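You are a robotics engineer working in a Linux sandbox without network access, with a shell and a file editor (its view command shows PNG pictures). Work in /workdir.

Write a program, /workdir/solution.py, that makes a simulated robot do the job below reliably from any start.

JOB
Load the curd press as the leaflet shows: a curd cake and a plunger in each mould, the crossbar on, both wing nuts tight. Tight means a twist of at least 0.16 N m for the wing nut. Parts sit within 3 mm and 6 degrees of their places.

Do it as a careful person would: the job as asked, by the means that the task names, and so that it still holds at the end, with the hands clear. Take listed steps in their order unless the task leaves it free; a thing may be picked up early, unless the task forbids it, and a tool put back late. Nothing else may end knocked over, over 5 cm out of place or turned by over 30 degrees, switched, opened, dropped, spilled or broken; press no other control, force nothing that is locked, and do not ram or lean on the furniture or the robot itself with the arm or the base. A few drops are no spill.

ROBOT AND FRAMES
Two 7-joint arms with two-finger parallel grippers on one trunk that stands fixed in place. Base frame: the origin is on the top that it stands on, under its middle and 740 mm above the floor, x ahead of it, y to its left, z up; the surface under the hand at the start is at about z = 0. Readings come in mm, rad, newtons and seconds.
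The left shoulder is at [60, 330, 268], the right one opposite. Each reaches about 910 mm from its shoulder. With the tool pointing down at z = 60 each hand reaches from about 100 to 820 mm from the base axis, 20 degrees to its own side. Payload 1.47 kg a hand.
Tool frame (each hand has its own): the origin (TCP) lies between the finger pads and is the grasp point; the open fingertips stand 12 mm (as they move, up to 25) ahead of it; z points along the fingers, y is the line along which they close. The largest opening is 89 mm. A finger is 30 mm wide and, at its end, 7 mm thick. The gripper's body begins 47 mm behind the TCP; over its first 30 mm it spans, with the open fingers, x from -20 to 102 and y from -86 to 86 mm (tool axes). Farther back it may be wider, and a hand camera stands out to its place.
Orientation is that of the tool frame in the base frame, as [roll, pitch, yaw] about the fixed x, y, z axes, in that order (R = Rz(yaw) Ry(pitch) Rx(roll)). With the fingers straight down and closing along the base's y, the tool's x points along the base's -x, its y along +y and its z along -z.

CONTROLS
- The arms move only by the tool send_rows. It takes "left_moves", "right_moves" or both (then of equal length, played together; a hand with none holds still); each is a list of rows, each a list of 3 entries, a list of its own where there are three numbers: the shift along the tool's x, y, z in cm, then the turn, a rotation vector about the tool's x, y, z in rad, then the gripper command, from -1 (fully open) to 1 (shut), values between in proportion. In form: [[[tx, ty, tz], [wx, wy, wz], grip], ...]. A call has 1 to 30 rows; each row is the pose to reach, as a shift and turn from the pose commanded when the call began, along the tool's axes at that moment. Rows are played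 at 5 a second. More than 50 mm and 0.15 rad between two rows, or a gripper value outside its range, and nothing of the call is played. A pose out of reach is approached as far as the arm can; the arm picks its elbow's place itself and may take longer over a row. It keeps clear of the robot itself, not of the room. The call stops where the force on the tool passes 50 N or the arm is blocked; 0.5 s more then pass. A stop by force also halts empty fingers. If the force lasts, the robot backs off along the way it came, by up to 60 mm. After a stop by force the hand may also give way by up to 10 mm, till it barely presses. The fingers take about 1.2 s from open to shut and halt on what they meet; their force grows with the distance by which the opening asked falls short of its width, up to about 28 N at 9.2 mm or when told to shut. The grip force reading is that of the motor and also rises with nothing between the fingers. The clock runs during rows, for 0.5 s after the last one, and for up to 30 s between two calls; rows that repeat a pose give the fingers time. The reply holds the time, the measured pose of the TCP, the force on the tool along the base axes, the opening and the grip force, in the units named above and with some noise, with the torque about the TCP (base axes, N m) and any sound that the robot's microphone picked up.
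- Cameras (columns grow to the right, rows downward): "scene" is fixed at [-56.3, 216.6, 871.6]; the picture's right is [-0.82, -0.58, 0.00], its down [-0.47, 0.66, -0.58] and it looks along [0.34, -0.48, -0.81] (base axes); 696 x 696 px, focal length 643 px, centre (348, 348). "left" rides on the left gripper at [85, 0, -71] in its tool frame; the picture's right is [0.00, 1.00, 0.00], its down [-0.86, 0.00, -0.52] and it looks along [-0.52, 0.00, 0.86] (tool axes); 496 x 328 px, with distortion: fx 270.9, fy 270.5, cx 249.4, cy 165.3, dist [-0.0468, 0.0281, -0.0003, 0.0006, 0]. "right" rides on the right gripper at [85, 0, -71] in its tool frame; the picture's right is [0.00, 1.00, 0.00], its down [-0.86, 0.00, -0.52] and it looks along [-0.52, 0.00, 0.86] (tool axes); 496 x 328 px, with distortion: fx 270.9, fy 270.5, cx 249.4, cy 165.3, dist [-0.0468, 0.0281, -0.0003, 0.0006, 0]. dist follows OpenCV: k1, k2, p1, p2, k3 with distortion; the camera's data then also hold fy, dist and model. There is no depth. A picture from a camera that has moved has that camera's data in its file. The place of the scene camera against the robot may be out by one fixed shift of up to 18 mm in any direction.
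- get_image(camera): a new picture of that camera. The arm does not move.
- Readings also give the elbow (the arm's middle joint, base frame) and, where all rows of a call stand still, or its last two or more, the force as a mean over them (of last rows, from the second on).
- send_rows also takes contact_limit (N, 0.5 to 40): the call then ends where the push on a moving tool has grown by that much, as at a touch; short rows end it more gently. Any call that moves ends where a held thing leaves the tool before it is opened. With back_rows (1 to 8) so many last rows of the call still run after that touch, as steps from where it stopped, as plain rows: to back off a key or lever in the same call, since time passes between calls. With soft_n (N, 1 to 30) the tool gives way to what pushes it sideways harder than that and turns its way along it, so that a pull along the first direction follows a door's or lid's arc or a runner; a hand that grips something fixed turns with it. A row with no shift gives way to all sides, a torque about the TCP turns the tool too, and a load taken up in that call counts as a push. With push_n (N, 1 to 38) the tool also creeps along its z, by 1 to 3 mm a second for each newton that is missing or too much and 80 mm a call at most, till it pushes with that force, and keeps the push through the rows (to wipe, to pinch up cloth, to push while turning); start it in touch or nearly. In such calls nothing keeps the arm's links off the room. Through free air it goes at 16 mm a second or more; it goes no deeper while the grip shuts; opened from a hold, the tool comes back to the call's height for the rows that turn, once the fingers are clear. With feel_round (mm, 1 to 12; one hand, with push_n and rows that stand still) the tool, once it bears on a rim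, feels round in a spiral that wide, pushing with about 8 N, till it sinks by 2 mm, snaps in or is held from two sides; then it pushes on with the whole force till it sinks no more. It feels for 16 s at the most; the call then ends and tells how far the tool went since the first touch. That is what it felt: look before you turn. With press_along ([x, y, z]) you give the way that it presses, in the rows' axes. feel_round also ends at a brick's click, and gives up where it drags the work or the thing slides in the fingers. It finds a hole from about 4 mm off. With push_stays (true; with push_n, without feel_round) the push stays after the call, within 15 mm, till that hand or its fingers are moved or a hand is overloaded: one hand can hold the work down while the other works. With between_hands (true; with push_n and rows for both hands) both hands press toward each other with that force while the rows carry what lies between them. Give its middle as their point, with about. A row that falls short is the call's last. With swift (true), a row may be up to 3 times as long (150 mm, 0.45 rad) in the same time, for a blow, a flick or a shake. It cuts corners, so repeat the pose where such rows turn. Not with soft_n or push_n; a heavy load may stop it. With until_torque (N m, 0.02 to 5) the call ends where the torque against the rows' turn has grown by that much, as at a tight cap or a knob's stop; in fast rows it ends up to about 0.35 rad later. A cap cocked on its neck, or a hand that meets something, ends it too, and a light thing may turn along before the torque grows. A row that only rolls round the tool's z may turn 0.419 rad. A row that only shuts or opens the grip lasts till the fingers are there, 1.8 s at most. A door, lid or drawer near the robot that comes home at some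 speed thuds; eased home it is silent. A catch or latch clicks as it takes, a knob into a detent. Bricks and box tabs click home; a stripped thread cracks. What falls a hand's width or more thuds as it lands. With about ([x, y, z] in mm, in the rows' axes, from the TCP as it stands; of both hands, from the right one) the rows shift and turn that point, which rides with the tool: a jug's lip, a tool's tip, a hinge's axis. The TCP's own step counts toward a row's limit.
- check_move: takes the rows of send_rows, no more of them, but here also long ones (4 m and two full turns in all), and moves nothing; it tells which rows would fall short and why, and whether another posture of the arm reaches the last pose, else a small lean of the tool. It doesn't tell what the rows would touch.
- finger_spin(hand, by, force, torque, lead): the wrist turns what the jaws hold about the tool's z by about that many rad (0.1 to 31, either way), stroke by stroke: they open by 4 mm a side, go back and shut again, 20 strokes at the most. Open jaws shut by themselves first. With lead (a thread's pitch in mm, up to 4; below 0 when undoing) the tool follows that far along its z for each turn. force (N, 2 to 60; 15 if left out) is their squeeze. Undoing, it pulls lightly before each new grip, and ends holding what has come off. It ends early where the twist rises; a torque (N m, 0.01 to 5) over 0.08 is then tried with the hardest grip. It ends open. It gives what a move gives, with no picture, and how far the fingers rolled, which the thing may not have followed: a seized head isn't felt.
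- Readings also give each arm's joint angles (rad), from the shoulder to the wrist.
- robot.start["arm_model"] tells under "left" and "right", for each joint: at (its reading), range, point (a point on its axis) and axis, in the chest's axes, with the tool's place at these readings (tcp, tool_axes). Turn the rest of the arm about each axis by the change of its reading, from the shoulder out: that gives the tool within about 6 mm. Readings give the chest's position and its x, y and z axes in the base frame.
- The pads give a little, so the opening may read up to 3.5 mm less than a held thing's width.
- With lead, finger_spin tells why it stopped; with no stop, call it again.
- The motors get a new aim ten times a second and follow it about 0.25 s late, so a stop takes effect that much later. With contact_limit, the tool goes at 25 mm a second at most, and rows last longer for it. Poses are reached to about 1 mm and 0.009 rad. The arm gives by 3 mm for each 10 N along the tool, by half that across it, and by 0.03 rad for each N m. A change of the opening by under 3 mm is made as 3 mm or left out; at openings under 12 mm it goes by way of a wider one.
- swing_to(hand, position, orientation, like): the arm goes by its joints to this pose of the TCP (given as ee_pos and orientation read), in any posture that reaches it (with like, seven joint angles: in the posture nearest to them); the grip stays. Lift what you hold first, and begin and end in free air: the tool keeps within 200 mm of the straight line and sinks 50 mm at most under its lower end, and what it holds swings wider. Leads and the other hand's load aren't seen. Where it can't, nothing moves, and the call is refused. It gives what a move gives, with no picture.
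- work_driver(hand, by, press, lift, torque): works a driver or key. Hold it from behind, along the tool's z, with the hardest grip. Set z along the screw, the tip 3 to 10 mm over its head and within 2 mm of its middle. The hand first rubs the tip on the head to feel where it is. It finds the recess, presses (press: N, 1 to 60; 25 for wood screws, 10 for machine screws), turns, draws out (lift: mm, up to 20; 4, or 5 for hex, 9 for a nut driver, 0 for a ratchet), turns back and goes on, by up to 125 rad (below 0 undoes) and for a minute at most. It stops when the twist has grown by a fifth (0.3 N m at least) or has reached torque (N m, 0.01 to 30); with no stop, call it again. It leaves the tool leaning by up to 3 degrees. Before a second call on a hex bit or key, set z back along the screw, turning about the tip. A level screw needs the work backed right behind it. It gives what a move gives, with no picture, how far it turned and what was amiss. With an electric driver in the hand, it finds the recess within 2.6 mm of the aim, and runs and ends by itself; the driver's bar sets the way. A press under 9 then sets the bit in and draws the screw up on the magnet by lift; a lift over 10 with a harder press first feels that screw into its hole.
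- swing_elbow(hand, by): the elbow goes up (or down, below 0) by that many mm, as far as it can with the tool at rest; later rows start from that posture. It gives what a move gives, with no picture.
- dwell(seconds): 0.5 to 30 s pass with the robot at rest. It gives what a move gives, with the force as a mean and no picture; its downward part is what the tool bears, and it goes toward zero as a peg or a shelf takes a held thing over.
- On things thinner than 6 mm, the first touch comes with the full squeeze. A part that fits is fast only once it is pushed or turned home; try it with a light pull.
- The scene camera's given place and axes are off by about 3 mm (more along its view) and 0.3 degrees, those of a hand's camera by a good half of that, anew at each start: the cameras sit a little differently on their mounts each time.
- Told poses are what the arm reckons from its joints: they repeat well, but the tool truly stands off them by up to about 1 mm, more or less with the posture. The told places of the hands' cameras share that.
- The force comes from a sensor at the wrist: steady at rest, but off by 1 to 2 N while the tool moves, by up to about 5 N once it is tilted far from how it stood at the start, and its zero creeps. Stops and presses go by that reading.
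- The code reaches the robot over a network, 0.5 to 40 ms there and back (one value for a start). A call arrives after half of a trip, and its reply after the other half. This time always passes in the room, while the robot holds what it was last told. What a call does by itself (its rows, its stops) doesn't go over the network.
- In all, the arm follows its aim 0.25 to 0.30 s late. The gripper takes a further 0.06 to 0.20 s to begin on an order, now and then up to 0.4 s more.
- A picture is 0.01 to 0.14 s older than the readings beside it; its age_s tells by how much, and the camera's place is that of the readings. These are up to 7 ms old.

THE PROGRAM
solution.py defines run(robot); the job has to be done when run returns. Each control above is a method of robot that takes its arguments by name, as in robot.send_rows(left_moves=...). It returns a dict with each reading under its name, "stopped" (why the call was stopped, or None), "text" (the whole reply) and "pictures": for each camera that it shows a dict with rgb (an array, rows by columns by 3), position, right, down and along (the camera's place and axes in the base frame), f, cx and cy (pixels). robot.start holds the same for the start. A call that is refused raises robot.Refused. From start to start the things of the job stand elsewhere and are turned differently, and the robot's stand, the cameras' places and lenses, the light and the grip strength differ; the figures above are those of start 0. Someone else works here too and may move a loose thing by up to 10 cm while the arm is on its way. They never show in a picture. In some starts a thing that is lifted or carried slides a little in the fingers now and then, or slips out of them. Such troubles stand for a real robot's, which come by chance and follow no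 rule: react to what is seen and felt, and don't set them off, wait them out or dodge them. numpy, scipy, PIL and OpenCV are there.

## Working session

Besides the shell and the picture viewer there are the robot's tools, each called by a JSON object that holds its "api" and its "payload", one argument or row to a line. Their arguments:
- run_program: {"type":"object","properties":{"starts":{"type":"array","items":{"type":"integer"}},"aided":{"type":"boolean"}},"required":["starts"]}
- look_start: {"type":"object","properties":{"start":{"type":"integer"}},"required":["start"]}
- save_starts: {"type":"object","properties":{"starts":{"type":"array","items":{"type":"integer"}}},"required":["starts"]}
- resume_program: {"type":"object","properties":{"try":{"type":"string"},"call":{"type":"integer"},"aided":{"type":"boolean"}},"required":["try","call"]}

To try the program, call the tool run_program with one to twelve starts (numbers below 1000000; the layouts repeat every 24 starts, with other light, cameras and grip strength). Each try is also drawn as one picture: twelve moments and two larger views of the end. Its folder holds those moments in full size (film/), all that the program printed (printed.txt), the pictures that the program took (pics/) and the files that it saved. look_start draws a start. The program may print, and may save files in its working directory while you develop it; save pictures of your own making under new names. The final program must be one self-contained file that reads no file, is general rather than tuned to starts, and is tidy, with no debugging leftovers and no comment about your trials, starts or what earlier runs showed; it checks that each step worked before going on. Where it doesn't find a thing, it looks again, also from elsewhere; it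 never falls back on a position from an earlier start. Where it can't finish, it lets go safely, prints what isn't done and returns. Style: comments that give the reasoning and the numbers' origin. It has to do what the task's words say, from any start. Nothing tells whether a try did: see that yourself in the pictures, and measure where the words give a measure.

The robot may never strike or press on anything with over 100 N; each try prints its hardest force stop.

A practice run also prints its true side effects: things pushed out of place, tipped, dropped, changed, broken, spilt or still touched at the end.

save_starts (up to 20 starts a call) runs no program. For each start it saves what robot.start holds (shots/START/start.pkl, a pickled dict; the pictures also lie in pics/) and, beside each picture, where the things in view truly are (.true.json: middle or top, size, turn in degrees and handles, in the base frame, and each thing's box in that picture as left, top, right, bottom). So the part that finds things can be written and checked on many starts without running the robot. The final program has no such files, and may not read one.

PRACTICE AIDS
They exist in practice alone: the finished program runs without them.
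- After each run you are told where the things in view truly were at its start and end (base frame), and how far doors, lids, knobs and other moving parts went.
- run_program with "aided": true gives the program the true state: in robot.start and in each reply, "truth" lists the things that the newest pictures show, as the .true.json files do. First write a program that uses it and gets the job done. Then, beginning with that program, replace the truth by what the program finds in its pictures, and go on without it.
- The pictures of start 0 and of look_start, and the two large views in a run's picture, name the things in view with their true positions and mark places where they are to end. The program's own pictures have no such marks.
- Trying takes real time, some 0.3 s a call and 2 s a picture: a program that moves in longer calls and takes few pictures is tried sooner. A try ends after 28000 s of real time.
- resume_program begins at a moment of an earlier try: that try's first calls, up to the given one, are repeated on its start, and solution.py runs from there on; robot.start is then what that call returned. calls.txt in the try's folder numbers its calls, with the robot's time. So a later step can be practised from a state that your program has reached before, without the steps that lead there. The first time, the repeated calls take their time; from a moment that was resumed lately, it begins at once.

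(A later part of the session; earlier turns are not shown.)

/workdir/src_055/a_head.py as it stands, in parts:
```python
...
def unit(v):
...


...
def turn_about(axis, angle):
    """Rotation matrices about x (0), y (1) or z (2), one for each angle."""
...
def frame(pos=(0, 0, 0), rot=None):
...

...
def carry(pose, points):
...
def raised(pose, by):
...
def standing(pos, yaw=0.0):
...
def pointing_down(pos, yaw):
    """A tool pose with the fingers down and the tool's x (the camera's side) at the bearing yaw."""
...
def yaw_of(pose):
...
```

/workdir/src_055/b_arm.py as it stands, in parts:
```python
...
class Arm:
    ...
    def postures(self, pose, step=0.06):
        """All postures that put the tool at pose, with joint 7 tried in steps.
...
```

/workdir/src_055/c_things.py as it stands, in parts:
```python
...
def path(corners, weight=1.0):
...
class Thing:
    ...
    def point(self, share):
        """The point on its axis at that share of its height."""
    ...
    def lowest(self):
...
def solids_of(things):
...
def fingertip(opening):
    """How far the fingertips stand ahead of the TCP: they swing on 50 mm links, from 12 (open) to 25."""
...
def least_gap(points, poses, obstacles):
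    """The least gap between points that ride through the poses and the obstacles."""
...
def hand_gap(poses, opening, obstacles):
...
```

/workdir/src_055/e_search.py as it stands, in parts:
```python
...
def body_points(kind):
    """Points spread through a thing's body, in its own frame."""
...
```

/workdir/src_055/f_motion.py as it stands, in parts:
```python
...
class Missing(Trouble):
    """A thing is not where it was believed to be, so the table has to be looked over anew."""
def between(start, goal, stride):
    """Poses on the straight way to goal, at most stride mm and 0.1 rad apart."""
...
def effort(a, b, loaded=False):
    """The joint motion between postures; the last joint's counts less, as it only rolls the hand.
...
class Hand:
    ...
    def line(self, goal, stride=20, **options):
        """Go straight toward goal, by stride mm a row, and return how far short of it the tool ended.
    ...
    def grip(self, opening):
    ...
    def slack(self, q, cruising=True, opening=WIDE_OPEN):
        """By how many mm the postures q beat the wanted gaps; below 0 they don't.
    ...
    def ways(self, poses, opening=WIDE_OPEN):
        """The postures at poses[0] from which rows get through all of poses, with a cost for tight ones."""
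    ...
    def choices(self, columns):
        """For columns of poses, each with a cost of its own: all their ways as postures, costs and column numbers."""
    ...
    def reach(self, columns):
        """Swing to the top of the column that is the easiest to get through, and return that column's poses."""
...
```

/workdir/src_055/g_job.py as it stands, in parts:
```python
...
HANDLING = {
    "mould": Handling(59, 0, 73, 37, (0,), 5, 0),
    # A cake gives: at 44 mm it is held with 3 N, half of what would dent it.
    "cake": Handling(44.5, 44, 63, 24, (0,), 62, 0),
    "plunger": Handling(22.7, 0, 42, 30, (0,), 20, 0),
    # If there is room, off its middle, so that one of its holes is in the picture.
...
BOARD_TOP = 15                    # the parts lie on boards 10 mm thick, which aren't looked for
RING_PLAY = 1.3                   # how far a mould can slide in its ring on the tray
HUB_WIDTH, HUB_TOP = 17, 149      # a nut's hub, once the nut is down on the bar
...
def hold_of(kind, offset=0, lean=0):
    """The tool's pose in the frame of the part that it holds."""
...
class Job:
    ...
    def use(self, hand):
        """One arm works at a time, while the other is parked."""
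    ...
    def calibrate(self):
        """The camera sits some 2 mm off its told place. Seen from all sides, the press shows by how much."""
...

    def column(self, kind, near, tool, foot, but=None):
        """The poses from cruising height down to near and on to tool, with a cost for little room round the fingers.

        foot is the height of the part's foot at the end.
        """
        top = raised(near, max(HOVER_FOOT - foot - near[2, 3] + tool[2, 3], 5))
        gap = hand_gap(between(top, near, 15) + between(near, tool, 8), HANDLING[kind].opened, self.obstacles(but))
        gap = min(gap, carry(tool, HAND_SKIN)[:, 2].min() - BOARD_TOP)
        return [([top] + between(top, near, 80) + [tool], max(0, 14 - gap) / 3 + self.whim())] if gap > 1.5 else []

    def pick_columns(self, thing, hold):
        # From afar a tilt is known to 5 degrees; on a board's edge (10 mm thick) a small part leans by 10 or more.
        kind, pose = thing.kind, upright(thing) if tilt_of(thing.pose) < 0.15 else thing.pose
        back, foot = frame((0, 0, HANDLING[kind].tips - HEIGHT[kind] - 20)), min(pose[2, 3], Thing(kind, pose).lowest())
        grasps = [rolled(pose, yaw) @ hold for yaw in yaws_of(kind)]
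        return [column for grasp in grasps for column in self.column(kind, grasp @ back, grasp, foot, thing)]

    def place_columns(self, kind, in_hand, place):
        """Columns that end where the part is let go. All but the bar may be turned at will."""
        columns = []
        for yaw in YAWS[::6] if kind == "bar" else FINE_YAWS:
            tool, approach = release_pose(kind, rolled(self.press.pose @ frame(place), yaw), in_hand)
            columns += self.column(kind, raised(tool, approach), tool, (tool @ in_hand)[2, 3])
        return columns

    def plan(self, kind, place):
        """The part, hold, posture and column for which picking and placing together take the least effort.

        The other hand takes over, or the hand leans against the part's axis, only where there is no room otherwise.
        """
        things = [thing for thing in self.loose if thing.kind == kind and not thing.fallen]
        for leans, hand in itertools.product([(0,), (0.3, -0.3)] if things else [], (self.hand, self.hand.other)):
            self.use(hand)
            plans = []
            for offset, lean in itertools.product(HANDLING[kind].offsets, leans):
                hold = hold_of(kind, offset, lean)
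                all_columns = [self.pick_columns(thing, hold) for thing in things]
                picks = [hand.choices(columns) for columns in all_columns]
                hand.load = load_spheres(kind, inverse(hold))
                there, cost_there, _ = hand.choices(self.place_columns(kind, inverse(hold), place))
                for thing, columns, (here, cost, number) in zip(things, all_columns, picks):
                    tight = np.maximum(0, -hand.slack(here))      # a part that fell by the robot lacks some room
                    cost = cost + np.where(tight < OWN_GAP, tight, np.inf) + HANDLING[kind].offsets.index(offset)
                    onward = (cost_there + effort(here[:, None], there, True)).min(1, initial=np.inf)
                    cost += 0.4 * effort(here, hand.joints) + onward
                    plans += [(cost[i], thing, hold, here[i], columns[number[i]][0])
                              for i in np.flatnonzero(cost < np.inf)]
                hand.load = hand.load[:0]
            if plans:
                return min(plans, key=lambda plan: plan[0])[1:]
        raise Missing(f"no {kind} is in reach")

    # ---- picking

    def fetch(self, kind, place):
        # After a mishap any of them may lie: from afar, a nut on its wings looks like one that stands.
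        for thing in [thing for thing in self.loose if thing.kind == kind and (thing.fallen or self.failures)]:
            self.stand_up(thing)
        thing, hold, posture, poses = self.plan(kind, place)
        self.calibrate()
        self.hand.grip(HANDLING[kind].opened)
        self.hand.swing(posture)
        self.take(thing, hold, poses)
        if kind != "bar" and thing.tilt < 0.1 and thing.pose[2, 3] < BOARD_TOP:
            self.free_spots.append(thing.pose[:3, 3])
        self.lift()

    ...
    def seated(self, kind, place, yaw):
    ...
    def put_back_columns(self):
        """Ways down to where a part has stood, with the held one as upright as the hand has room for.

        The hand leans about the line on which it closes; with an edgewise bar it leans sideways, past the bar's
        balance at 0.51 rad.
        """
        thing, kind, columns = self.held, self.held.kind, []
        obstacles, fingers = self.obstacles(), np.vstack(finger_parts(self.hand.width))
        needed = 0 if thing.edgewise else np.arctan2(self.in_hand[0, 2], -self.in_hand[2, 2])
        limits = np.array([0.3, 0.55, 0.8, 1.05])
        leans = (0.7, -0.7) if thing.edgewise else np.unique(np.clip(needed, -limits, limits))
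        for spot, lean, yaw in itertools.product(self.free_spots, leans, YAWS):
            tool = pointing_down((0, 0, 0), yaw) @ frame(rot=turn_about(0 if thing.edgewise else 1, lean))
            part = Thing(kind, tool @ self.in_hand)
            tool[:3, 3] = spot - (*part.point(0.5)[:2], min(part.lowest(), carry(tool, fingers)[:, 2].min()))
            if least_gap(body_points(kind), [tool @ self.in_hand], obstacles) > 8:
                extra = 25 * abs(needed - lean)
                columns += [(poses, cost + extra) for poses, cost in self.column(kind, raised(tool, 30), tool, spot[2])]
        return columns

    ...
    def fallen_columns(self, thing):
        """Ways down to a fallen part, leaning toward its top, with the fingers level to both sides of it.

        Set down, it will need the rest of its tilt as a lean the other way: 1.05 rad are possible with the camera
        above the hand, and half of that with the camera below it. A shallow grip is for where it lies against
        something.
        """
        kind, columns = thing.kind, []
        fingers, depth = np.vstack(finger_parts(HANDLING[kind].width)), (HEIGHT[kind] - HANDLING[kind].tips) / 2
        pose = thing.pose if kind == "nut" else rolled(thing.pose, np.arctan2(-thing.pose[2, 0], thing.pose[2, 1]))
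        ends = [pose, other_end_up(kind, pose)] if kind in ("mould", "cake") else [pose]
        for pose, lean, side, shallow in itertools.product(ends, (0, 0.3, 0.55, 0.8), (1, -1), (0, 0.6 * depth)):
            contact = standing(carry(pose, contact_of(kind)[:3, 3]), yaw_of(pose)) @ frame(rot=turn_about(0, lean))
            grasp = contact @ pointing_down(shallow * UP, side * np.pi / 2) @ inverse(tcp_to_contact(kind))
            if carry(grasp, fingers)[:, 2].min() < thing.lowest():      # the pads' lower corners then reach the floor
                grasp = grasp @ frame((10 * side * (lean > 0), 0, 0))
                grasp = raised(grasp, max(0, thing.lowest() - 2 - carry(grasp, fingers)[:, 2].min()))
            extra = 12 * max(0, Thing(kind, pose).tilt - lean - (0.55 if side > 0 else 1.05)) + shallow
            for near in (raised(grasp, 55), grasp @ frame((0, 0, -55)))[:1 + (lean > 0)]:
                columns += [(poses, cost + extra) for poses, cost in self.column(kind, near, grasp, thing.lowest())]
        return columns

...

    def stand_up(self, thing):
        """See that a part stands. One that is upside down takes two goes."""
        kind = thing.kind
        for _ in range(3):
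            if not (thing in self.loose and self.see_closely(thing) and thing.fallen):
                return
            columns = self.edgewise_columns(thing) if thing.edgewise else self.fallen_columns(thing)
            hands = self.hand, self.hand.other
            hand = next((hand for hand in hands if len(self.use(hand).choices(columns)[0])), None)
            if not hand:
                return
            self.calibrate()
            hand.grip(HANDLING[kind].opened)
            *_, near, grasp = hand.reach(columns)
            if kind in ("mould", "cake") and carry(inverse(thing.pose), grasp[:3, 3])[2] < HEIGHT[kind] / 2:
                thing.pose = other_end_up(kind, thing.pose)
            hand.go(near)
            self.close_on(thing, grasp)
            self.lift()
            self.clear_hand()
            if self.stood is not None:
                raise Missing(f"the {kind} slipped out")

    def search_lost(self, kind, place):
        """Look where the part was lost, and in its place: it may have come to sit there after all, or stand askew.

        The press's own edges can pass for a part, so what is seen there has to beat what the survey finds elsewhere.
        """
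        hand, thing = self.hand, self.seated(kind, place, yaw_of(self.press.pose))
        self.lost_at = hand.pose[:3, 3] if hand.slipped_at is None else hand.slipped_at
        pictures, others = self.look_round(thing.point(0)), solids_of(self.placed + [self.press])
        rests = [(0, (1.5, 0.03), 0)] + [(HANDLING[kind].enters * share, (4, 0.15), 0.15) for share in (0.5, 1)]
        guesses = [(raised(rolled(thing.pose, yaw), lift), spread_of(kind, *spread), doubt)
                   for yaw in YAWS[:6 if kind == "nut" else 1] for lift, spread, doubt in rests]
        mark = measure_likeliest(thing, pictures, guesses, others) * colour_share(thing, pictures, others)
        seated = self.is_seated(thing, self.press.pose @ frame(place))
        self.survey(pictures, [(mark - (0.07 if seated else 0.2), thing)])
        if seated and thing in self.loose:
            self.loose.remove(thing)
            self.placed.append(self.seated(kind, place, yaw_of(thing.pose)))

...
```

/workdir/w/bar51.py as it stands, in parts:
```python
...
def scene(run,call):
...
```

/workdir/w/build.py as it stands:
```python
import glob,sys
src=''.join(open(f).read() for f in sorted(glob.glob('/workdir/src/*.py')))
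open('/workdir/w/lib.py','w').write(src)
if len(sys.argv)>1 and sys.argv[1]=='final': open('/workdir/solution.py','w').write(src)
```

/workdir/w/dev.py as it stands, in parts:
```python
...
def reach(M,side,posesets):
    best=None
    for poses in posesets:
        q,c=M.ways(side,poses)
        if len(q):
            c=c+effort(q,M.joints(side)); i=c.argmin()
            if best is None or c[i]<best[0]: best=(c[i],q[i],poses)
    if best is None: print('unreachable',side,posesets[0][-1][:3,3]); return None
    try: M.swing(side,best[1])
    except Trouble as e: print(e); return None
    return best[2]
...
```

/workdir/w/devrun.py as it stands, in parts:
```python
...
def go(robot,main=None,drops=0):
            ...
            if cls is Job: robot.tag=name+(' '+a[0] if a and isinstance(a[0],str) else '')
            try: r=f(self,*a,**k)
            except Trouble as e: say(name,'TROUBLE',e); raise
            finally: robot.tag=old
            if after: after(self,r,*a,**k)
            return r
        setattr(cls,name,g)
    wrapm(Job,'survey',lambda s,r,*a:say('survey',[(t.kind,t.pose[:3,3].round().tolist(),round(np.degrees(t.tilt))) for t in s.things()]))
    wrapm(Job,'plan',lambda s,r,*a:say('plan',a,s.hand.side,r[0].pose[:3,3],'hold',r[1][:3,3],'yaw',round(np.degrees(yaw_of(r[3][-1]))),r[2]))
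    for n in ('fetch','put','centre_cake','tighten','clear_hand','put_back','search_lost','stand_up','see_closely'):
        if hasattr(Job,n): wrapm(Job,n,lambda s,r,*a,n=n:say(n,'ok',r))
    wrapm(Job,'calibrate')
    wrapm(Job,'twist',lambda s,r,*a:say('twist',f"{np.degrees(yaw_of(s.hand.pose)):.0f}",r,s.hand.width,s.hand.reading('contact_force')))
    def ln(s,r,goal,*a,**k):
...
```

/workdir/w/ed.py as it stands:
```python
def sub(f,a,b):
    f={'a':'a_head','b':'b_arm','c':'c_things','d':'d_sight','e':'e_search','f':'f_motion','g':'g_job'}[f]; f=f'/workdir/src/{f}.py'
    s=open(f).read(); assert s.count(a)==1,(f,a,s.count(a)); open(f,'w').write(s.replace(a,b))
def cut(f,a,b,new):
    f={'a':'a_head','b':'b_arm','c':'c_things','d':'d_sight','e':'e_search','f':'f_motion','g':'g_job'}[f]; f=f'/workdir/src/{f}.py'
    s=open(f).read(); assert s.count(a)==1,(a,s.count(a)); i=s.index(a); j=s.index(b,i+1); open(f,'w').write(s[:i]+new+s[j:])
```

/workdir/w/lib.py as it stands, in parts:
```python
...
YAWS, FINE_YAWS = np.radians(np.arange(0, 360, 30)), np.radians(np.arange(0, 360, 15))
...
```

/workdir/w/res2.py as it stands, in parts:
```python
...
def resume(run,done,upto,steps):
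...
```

```bash
cd /workdir/w; cat > /tmp/e.py <<'EOF'
from ed import *
sub('g','''    def column(self, kind, near, tool, foot, but=None):
''','''    def column(self, opening, near, tool, foot, but=None):
''')
sub('g','''between(near, tool, 8), HANDLING[kind].opened, self.obstacles(but))''','''between(near, tool, 8), opening, self.obstacles(but))''')
sub('g','''        return [column for grasp in grasps for column in self.column(kind, grasp @ back, grasp, foot, thing)]
''','''        opened = HANDLING[kind].opened
        return [column for grasp in grasps for column in self.column(opened, grasp @ back, grasp, foot, thing)]
''')
sub('g','''self.column(kind, raised(tool, approach), tool, (tool @ in_hand)[2, 3])''','''self.column(HANDLING[kind].opened, raised(tool, approach), tool, (tool @ in_hand)[2, 3])''')
sub('g','''                extra = 25 * abs(needed - lean)
                columns += [(poses, cost + extra) for poses, cost in self.column(kind, raised(tool, 30), tool, spot[2])]
''','''                found = self.column(HANDLING[kind].opened, raised(tool, 30), tool, spot[2])
                columns += [(poses, cost + 25 * abs(needed - lean)) for poses, cost in found]
''')
sub('g','''                columns += [(poses, cost + extra) for poses, cost in self.column(kind, near, grasp, thing.lowest())]
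''','''                found = self.column(HANDLING[kind].opened, near, grasp, thing.lowest())
                columns += [(poses, cost + extra) for poses, cost in found]
''')
sub('g','''        raise Missing(f"no {kind} is in reach")

''','''        return None

''')
sub('g','''        thing, hold, posture, poses = self.plan(kind, place)
''','''        plan = self.plan(kind, place)
        if not plan:
            cramped = [thing for thing in self.loose if thing.kind == kind]
            if cramped and self.failures:
                self.shove(cramped[0])
            raise Missing(f"no {kind} is in reach")
        thing, hold, posture, poses = plan
''')
sub('g','''            hands = self.hand, self.hand.other
            hand = next((hand for hand in hands if len(self.use(hand).choices(columns)[0])), None)
            if not hand:
                return
            self.calibrate()
''','''            hand = self.hand_for(columns)
            if not hand:
                return
''')
sub('g','''    def stand_up(self, thing):
''','''    def hand_for(self, columns):
        """The hand that has room for one of the columns, ready for work; None if neither has."""
        for hand in (self.hand, self.hand.other):
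            if len(self.use(hand).choices(columns)[0]):
                self.calibrate()
                return hand
        return None

    def stand_up(self, thing):
''')
sub('g','''    def search_lost(self, kind, place):
''','''    def shove_columns(self, thing):
        """Ways down beside a part and on through its place, which push it along what it lies against, or away."""
        middle, obstacles, columns = thing.point(0.5), self.obstacles(thing), []
        body = carry(thing.pose, body_points(thing.kind))
        for bearing, yaw in itertools.product(FINE_YAWS, YAWS[::3]):
            way = turn_about(2, bearing)[:, 0]
            gaps = [least_gap(body, [frame(by * way)], obstacles) for by in np.linspace(0, SHOVE, 4)]
            behind = middle + (((body - middle) @ way).min() - 22) * way      # half a finger's width, and some air
            start = pointing_down((*behind[:2], thing.lowest() + 4 + fingertip(0)), bearing + yaw)
            end = frame((SHOVE + 10) * way) @ start
            if min(gaps) > gaps[0] - 1 and hand_gap(between(start, end, 10), 0, obstacles) > 1.5:
                found = self.column(0, raised(start, 30), start, thing.lowest())
                columns += [(poses + [end], cost - gaps[-1] / 3) for poses, cost in found]
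        return columns

    def shove(self, thing):
        """Push a part round which the fingers have no room out into the open, too lightly to move the press."""
        columns = self.shove_columns(thing)
        hand = self.hand_for(columns)
        if not hand:
            return
        hand.grip(0)
        *_, near, start, end = hand.reach(columns)
        hand.go(near)
        if hand.line(start, 3, contact_limit=5) < BOARD_TOP:
            way = (end - start)[:3, 3]
            hand.line(raised(frame(way) @ hand.aim, 1), 2, contact_limit=3)
            hand.line(frame(-5 * unit(way)) @ hand.aim, 2)
            self.lost_at = thing.point(0.5) + way

    def search_lost(self, kind, place):
''')
sub('g','''RING_PLAY = 1.3 ''','''SHOVE = 45                        # how far a part is pushed at a time: under the 5 cm that other things may move
RING_PLAY = 1.3 ''')
sub('g','''        """The part, hold, posture and column for which picking and placing together take the least effort.
''','''        """The part, hold, posture and column for which picking and placing together take the least effort, if any.
''')
EOF
PYTHONPATH=. python3 /tmp/e.py; cd ..; python3 w/build.py; grep -n "self.column(" src/g_job.py | cut -c1-150; awk 'length>120' src/*.py
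sed -i "s/wrapm(Job,'plan',lambda s,r,\*a:say('plan',a,s.hand.side/wrapm(Job,'plan',lambda s,r,*a:r and say('plan',a,s.hand.side/; s/'stand_up','see_closely'):/'stand_up','see_closely','shove'):/" w/devrun.py
cat > solution.py <<'EOF'
import sys; sys.path.insert(0,'/workdir/w')
from res2 import *
def run(robot): go(robot, resume('056_start209', 8, 808, 1))
EOF
```

```text
264:        return [column for grasp in grasps for column in self.column(opened, grasp @ back, grasp, foot, thing)]
271:            columns += self.column(HANDLING[kind].opened, raised(tool, approach), tool, (tool @ in_hand)[2, 3])
651:                found = self.column(HANDLING[kind].opened, raised(tool, 30), tool, spot[2])
715:                found = self.column(HANDLING[kind].opened, near, grasp, thing.lowest())
765:                found = self.column(0, raised(start, 30), start, thing.lowest())
```

{"api": "resume_program", "payload": {
  "try": "056_start209",
  "call": 808,
  "aided": true
}}

```text
start 209: the program ran to its end; ended at 1923 s after 480 calls; force stops 0; side effects: none; picture: runs/057_start209/film.png
truly, at the start (base frame, mm): curd press base middle [225.0, -255.0, 75.0], turned -90.0 degrees; slotted curd mould middle [190.0, -442.0, 41.0], turned -152.0 degrees; curd cake middle [347.0, -122.0, 21.0], turned -119.0 degrees; wooden plunger middle [222.0, -544.0, 36.0], turned -2.0 degrees; slotted curd mould middle [403.0, -508.0, 31.0], turned -91.0 degrees; curd cake middle [309.0, 8.0, 31.0], turned -60.0 degrees; wooden plunger middle [316.0, -547.0, 36.0], turned -2.0 degrees; press crossbar middle [168.0, 28.0, 27.0], turned -90.0 degrees; wing nut middle [234.0, 45.0, 21.0], turned 164.0 degrees; wing nut middle [228.0, -5.0, 21.0], turned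 -90.0 degrees; curd press leaflet middle [499.0, -245.0, 133.0], turned -91.0 degrees; cream dairy board middle [244.0, 27.0, 9.0], turned 180.0 degrees; red painted board middle [270.0, -497.0, 5.0], turned -2.0 degrees
truly, at the end (base frame, mm): curd press base middle [225.0, -255.0, 75.0], turned -90.0 degrees; slotted curd mould middle [225.0, -298.0, 57.0], turned -91.0 degrees; curd cake middle [224.0, -299.0, 47.0], turned -159.0 degrees; wooden plunger middle [225.0, -298.0, 94.0], turned 88.0 degrees; slotted curd mould middle [225.0, -213.0, 57.0], turned -16.0 degrees; curd cake middle [225.0, -213.0, 47.0], turned -61.0 degrees; wooden plunger middle [225.0, -213.0, 94.0], turned 73.0 degrees; press crossbar middle [225.0, -255.0, 129.0], turned -90.0 degrees; wing nut middle [389.0, -71.0, 11.0], turned 3.0 degrees; wing nut middle [224.0, -355.0, 148.0], turned -144.0 degrees; red painted board middle [270.0, -497.0, 5.0], turned -2.0 degrees
nut: lost
nut: no nut is in reach
nut: no nut is in reach
nut: no nut is in reach
nut: no nut is in reach
nut: no nut is in reach
nut: no nut is in reach
nut: no nut is in reach
nut: no nut is in reach
nut: no nut is in reach
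False
clock 1922.8 real 853
```

```bash
cd /workdir; f=$(find runs/057_start209 -name dev.txt); grep "shove\|line {\|survey" $f | cut -c1-170 | head -6; cat w/nutroom.py | head -20; grep -n "def shove" -A3 src/g_job.py | head
```

```text
[50 1254s r73] survey [('press', [226.0, -255.0, 0.0], 0), ('leaflet', [480.0, -245.0, 133.0], 60), ('nut', [390.0, -72.0, -0.0], 0), ('mould', [226.0, -298.0, 26.0], 0),
[71 1298s r121] shove ok None
[105 1342s r176] survey [('press', [226.0, -255.0, 0.0], 0), ('leaflet', [480.0, -245.0, 133.0], 60), ('nut', [390.0, -72.0, -0.0], 0), ('mould', [226.0, -298.0, 26.0], 0
[123 1378s r218] shove ok None
[156 1421s r270] survey [('press', [226.0, -255.0, 0.0], 0), ('leaflet', [480.0, -245.0, 133.0], 60), ('nut', [390.0, -72.0, -1.0], 0), ('mould', [226.0, -298.0, 26.0], 0
[174 1458s r313] shove ok None
import sys; sys.path.insert(0,'/workdir/w')
from lib import *
from rec import load
np.set_printoptions(precision=2,suppress=True,linewidth=200)
class R: 
    Refused=Exception
def hands(run):
    log=load('/workdir/runs/'+run); now={}
    for n,kw,r,tag in log: now.update(r)
    rb=R(); rb.start=dict(log[0][2]); rb.start.update({k:v for k,v in now.items() if k!='arm_model'})
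    job=Job(rb); job.tall[:]=[]
    return job
if __name__=='__main__':
  for run,side,post in (('036_start6','right',(198,-361)),('036_start9','right',(197,-343)),('036_start10','right',(214,-347)),('036_start8','right',(208,-347)),('036_start3','left',(113,200))):
    job=hands(run); hand=job.hand if side=='right' else job.hand.other; arm=hand.arm
    away=np.arctan2(post[1]-arm.shoulder[1],post[0]-arm.shoulder[0]); print(run,'dist',np.hypot(*(post-arm.shoulder[:2])))
    for d in range(-120,121,20):
        low=pointing_down((*post,167),away+np.radians(d)); q=arm.postures(low,0.05); q=q[arm.stop_gap(q)>0.04]
        if not len(q): print(d,'none'); continue
        sp=arm.spheres(q); L=arm.link
754:    def shove_columns(self, thing):
755-        """Ways down beside a part and on through its place, which push it along what it lies against, or away."""
756-        middle, obstacles, columns = thing.point(0.5), self.obstacles(thing), []
757-        body = carry(thing.pose, body_points(thing.kind))
--
769:    def shove(self, thing):
770-        """Push a part round which the fingers have no room out into the open, too lightly to move the press."""
771-        columns = self.shove_columns(thing)
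772-        hand = self.hand_for(columns)
```

```bash
cd /workdir/w; cat > sh1.py <<'EOF'
from bar51 import *
job=scene('056_start209',860); job.placed=[job.seated(k,p,yaw_of(job.press.pose)) for k,p in STEPS[:8]]
nut=Thing('nut',standing((390,-72,0),0.05)); job.loose=[nut]
print('leaflet gap',least_gap(carry(nut.pose,body_points('nut')),[np.eye(4)],solids_of(job.leaflet)))
print('picks',[len(job.pick_columns(nut,hold_of('nut',0,l))) for l in (0,.3,-.3)])
cols=job.shove_columns(nut); print('shove columns',len(cols))
for h in (job.hand,job.hand.other):
    job.use(h)
    for poses,c in cols[:14]:
        q=h.arm.postures(poses[-1],0.12)
        print(h.side,poses[-2][:3,3].round(),poses[-1][:3,3].round(),round(np.degrees(yaw_of(poses[-1]))),round(c,1),len(q),len(q) and h.slack(q,False).max().round(1),len(h.ways(poses)[0]),len(h.ways(poses,0)[0]))
EOF
python3 sh1.py 2>&1 | tail -32
```

```text
leaflet gap -0.6549841792960933
picks [0, 0, 0]
shove columns 0
```

```bash
cd /workdir/w; cat > /tmp/e.py <<'EOF'
from ed import *
cut('g','''        for bearing, yaw in itertools.product(FINE_YAWS, YAWS[::3]):
            way = turn_about''','''        return columns

    def shove(''','''        for bearing in FINE_YAWS:
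            way, across, _ = turn_about(2, bearing).T
            gaps = [least_gap(body, [frame(by * way)], obstacles) for by in np.linspace(0, SHOVE, 4)]
            if min(gaps) < gaps[0] - 1:
                continue
            behind = middle + (((body - middle) @ way).min() - 22) * way      # half a finger's width, and some air
            behind[2] = thing.lowest() + 4 + fingertip(0)
            for yaw, aside in itertools.product(YAWS[::3], (0, 10, -10)):
                start = pointing_down(behind + aside * across, bearing + yaw)
                end = frame((SHOVE + 10) * way) @ start
                if hand_gap(between(start, end, 10), 0, obstacles) > 1.5:
                    found = self.column(0, raised(start, 30), start, thing.lowest())
                    columns += [(poses + [end], cost + (abs(aside) - gaps[-1]) / 3) for poses, cost in found]
''')
EOF
PYTHONPATH=. python3 /tmp/e.py; python3 build.py; python3 sh1.py 2>&1 | tail -32
```

```text
leaflet gap -0.6549841792960933
picks [0, 0, 0]
shove columns 6
right [ 380. -102.   28.] [380. -47.  28.] 90 3.6 57 48.1 37 37
right [ 380. -102.   28.] [380. -47.  28.] 180 2.0 53 48.1 31 31
right [ 380. -102.   28.] [380. -47.  28.] -90 3.6 55 48.1 35 35
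right [380. -42.  28.] [380. -97.  28.] -90 6.7 60 50.3 46 46
right [380. -42.  28.] [380. -97.  28.] 90 6.7 63 50.3 44 44
right [380. -42.  28.] [380. -97.  28.] 180 5.2 61 50.2 41 41
left [ 380. -102.   28.] [380. -47.  28.] 90 3.6 50 41.9 18 18
left [ 380. -102.   28.] [380. -47.  28.] 180 2.0 52 41.8 19 19
left [ 380. -102.   28.] [380. -47.  28.] -90 3.6 50 41.9 21 21
left [380. -42.  28.] [380. -97.  28.] -90 6.7 44 37.1 18 18
left [380. -42.  28.] [380. -97.  28.] 90 6.7 43 37.0 19 19
left [380. -42.  28.] [380. -97.  28.] 180 5.2 47 37.1 18 18
```

{"api": "resume_program", "payload": {
  "try": "056_start209",
  "call": 808,
  "aided": true
}}

```text
start 209: the program ran to its end; ended at 1846 s after 380 calls; force stops 0; side effects: none; picture: runs/058_start209/film.png
truly, at the start (base frame, mm): curd press base middle [225.0, -255.0, 75.0], turned -90.0 degrees; slotted curd mould middle [190.0, -442.0, 41.0], turned -152.0 degrees; curd cake middle [347.0, -122.0, 21.0], turned -119.0 degrees; wooden plunger middle [222.0, -544.0, 36.0], turned -2.0 degrees; slotted curd mould middle [403.0, -508.0, 31.0], turned -91.0 degrees; curd cake middle [309.0, 8.0, 31.0], turned -60.0 degrees; wooden plunger middle [316.0, -547.0, 36.0], turned -2.0 degrees; press crossbar middle [168.0, 28.0, 27.0], turned -90.0 degrees; wing nut middle [234.0, 45.0, 21.0], turned 164.0 degrees; wing nut middle [228.0, -5.0, 21.0], turned -90.0 degrees; curd press leaflet middle [499.0, -245.0, 133.0], turned -91.0 degrees; cream dairy board middle [244.0, 27.0, 9.0], turned 180.0 degrees; red painted board middle [270.0, -497.0, 5.0], turned -2.0 degrees
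truly, at the end (base frame, mm): curd press base middle [225.0, -255.0, 75.0], turned -90.0 degrees; slotted curd mould middle [225.0, -298.0, 57.0], turned -91.0 degrees; curd cake middle [224.0, -299.0, 47.0], turned -159.0 degrees; wooden plunger middle [225.0, -298.0, 94.0], turned 88.0 degrees; slotted curd mould middle [225.0, -212.0, 57.0], turned -16.0 degrees; curd cake middle [225.0, -213.0, 47.0], turned -61.0 degrees; wooden plunger middle [225.0, -213.0, 94.0], turned 73.0 degrees; press crossbar middle [225.0, -255.0, 129.0], turned -90.0 degrees; wing nut middle [225.0, -155.0, 148.0], turned 22.0 degrees; wing nut middle [224.0, -355.0, 148.0], turned -144.0 degrees; cream dairy board middle [244.0, 27.0, 9.0], turned 180.0 degrees; curd press leaflet middle [499.0, -245.0, 133.0], turned -91.0 degrees; red painted board middle [270.0, -497.0, 5.0], turned -2.0 degrees
nut: lost
nut: no nut is in reach
nut: no nut is in reach
True
clock 1846.4 real 805
```

```bash
cd /workdir; cp -r src src_058; f=$(find runs/058_start209 -name dev.txt); grep "shove\|line {\|closely nut\|plan" $f | sed -E "s/ [0-9]+s r[0-9]+\]/]/; s/\{'contact_limit': /{/; s/stopped .*/STOP/" | cut -c1-150 | head -14; awk 'length>120' src/*.py; python3 w/names.py | grep -v "unused local"
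```

```text
[65] closely nut n4 sh0.75 [389.9 -72.  -0.3] d[0.1 0.1 -0.3] t1.5 y2.9 | err[0.7 -0.9 -0.8] t1 y3.0
[95] line {5} short 0.0 [ 379.7 -102.4   27.4] goal [ 379.7 -102.2   27.3] F [ 0.  -0.1  0.3] 
[96] line {3} short 0.0 [379.6 -47.5  29.1] goal [379.7 -47.2  28.3] F [ 0.3 -0.2  0.4] 
[97] shove ok None
[151] closely nut n4 sh0.74 [389.9 -29.6 -0.3] d[0.9 0.4 0. ] t1.2 y178.8 | err[0.6 -0.6 -0.8] t0 y-1.0
[160] line {5} short 0.0 [381.6 -58.3  27.7] goal [381.8 -58.6  27.3] F [0.  0.  0.4] 
[161] line {3} short 0.0 [396.6  -5.6  28.6] goal [396.1  -5.5  28.3] F [ 0.1 -0.2  0.4] 
[162] shove ok None
[213] closely nut n4 sh0.76 [400.  11.7 -0.6] d[0.9 0.5 -0.3] t0.4 y-173.1 | err[1. -0.3 -1.1] t0 y7.0
[213] plan ('nut', (-100, 0, 138)) right [400.   11.7  -0.6] hold [ 0.  0. 30.] yaw -83 [ 0.2  0.1  0.6  2.  -0.   1.1  2.3]
[225] line {5} short 0.0 [400.3  11.8  30.2] goal [400.1  11.7  30.4] F [-0.1 -0.1  0.2] 
[238] line {3} short 7.3 [ 220.4 -156.6  180.3] goal [ 220.5 -156.5  173. ] F [-0.2 -0.4  0.5] STOP
[241] line {3} short 0.8 [ 225.1 -154.9  176.1] goal [ 225.3 -155.1  175.4] F [ 0.3 -0.3  0.6] STOP
[258] line {5} short 0.0 [ 226.1 -155.2  166.6] goal [ 225.8 -154.8  166.9] F [ 0.3 -0.5  0.2] 
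unused globals ['run']
unused methods []
unused attrs []
unknown self attrs []
long lines []
```

```bash
cd /workdir; python3 w/build.py final; cp solution.py w/solution_059.py; python3 -c "import ast;ast.parse(open('solution.py').read())"; grep -n "open(\|import \|truth\|print(" solution.py; wc -l solution.py
```

```text
5:import collections
6:import contextlib
7:import functools
8:import itertools
10:import cv2
11:import numpy as np
12:from scipy import ndimage
13:from scipy.spatial.transform import Rotation
1839:                print(f"{kind}: {trouble}")
1852:        print(f"Not done: {left}." if left else "The press is loaded and both wing nuts are tight.")
1856 solution.py
```

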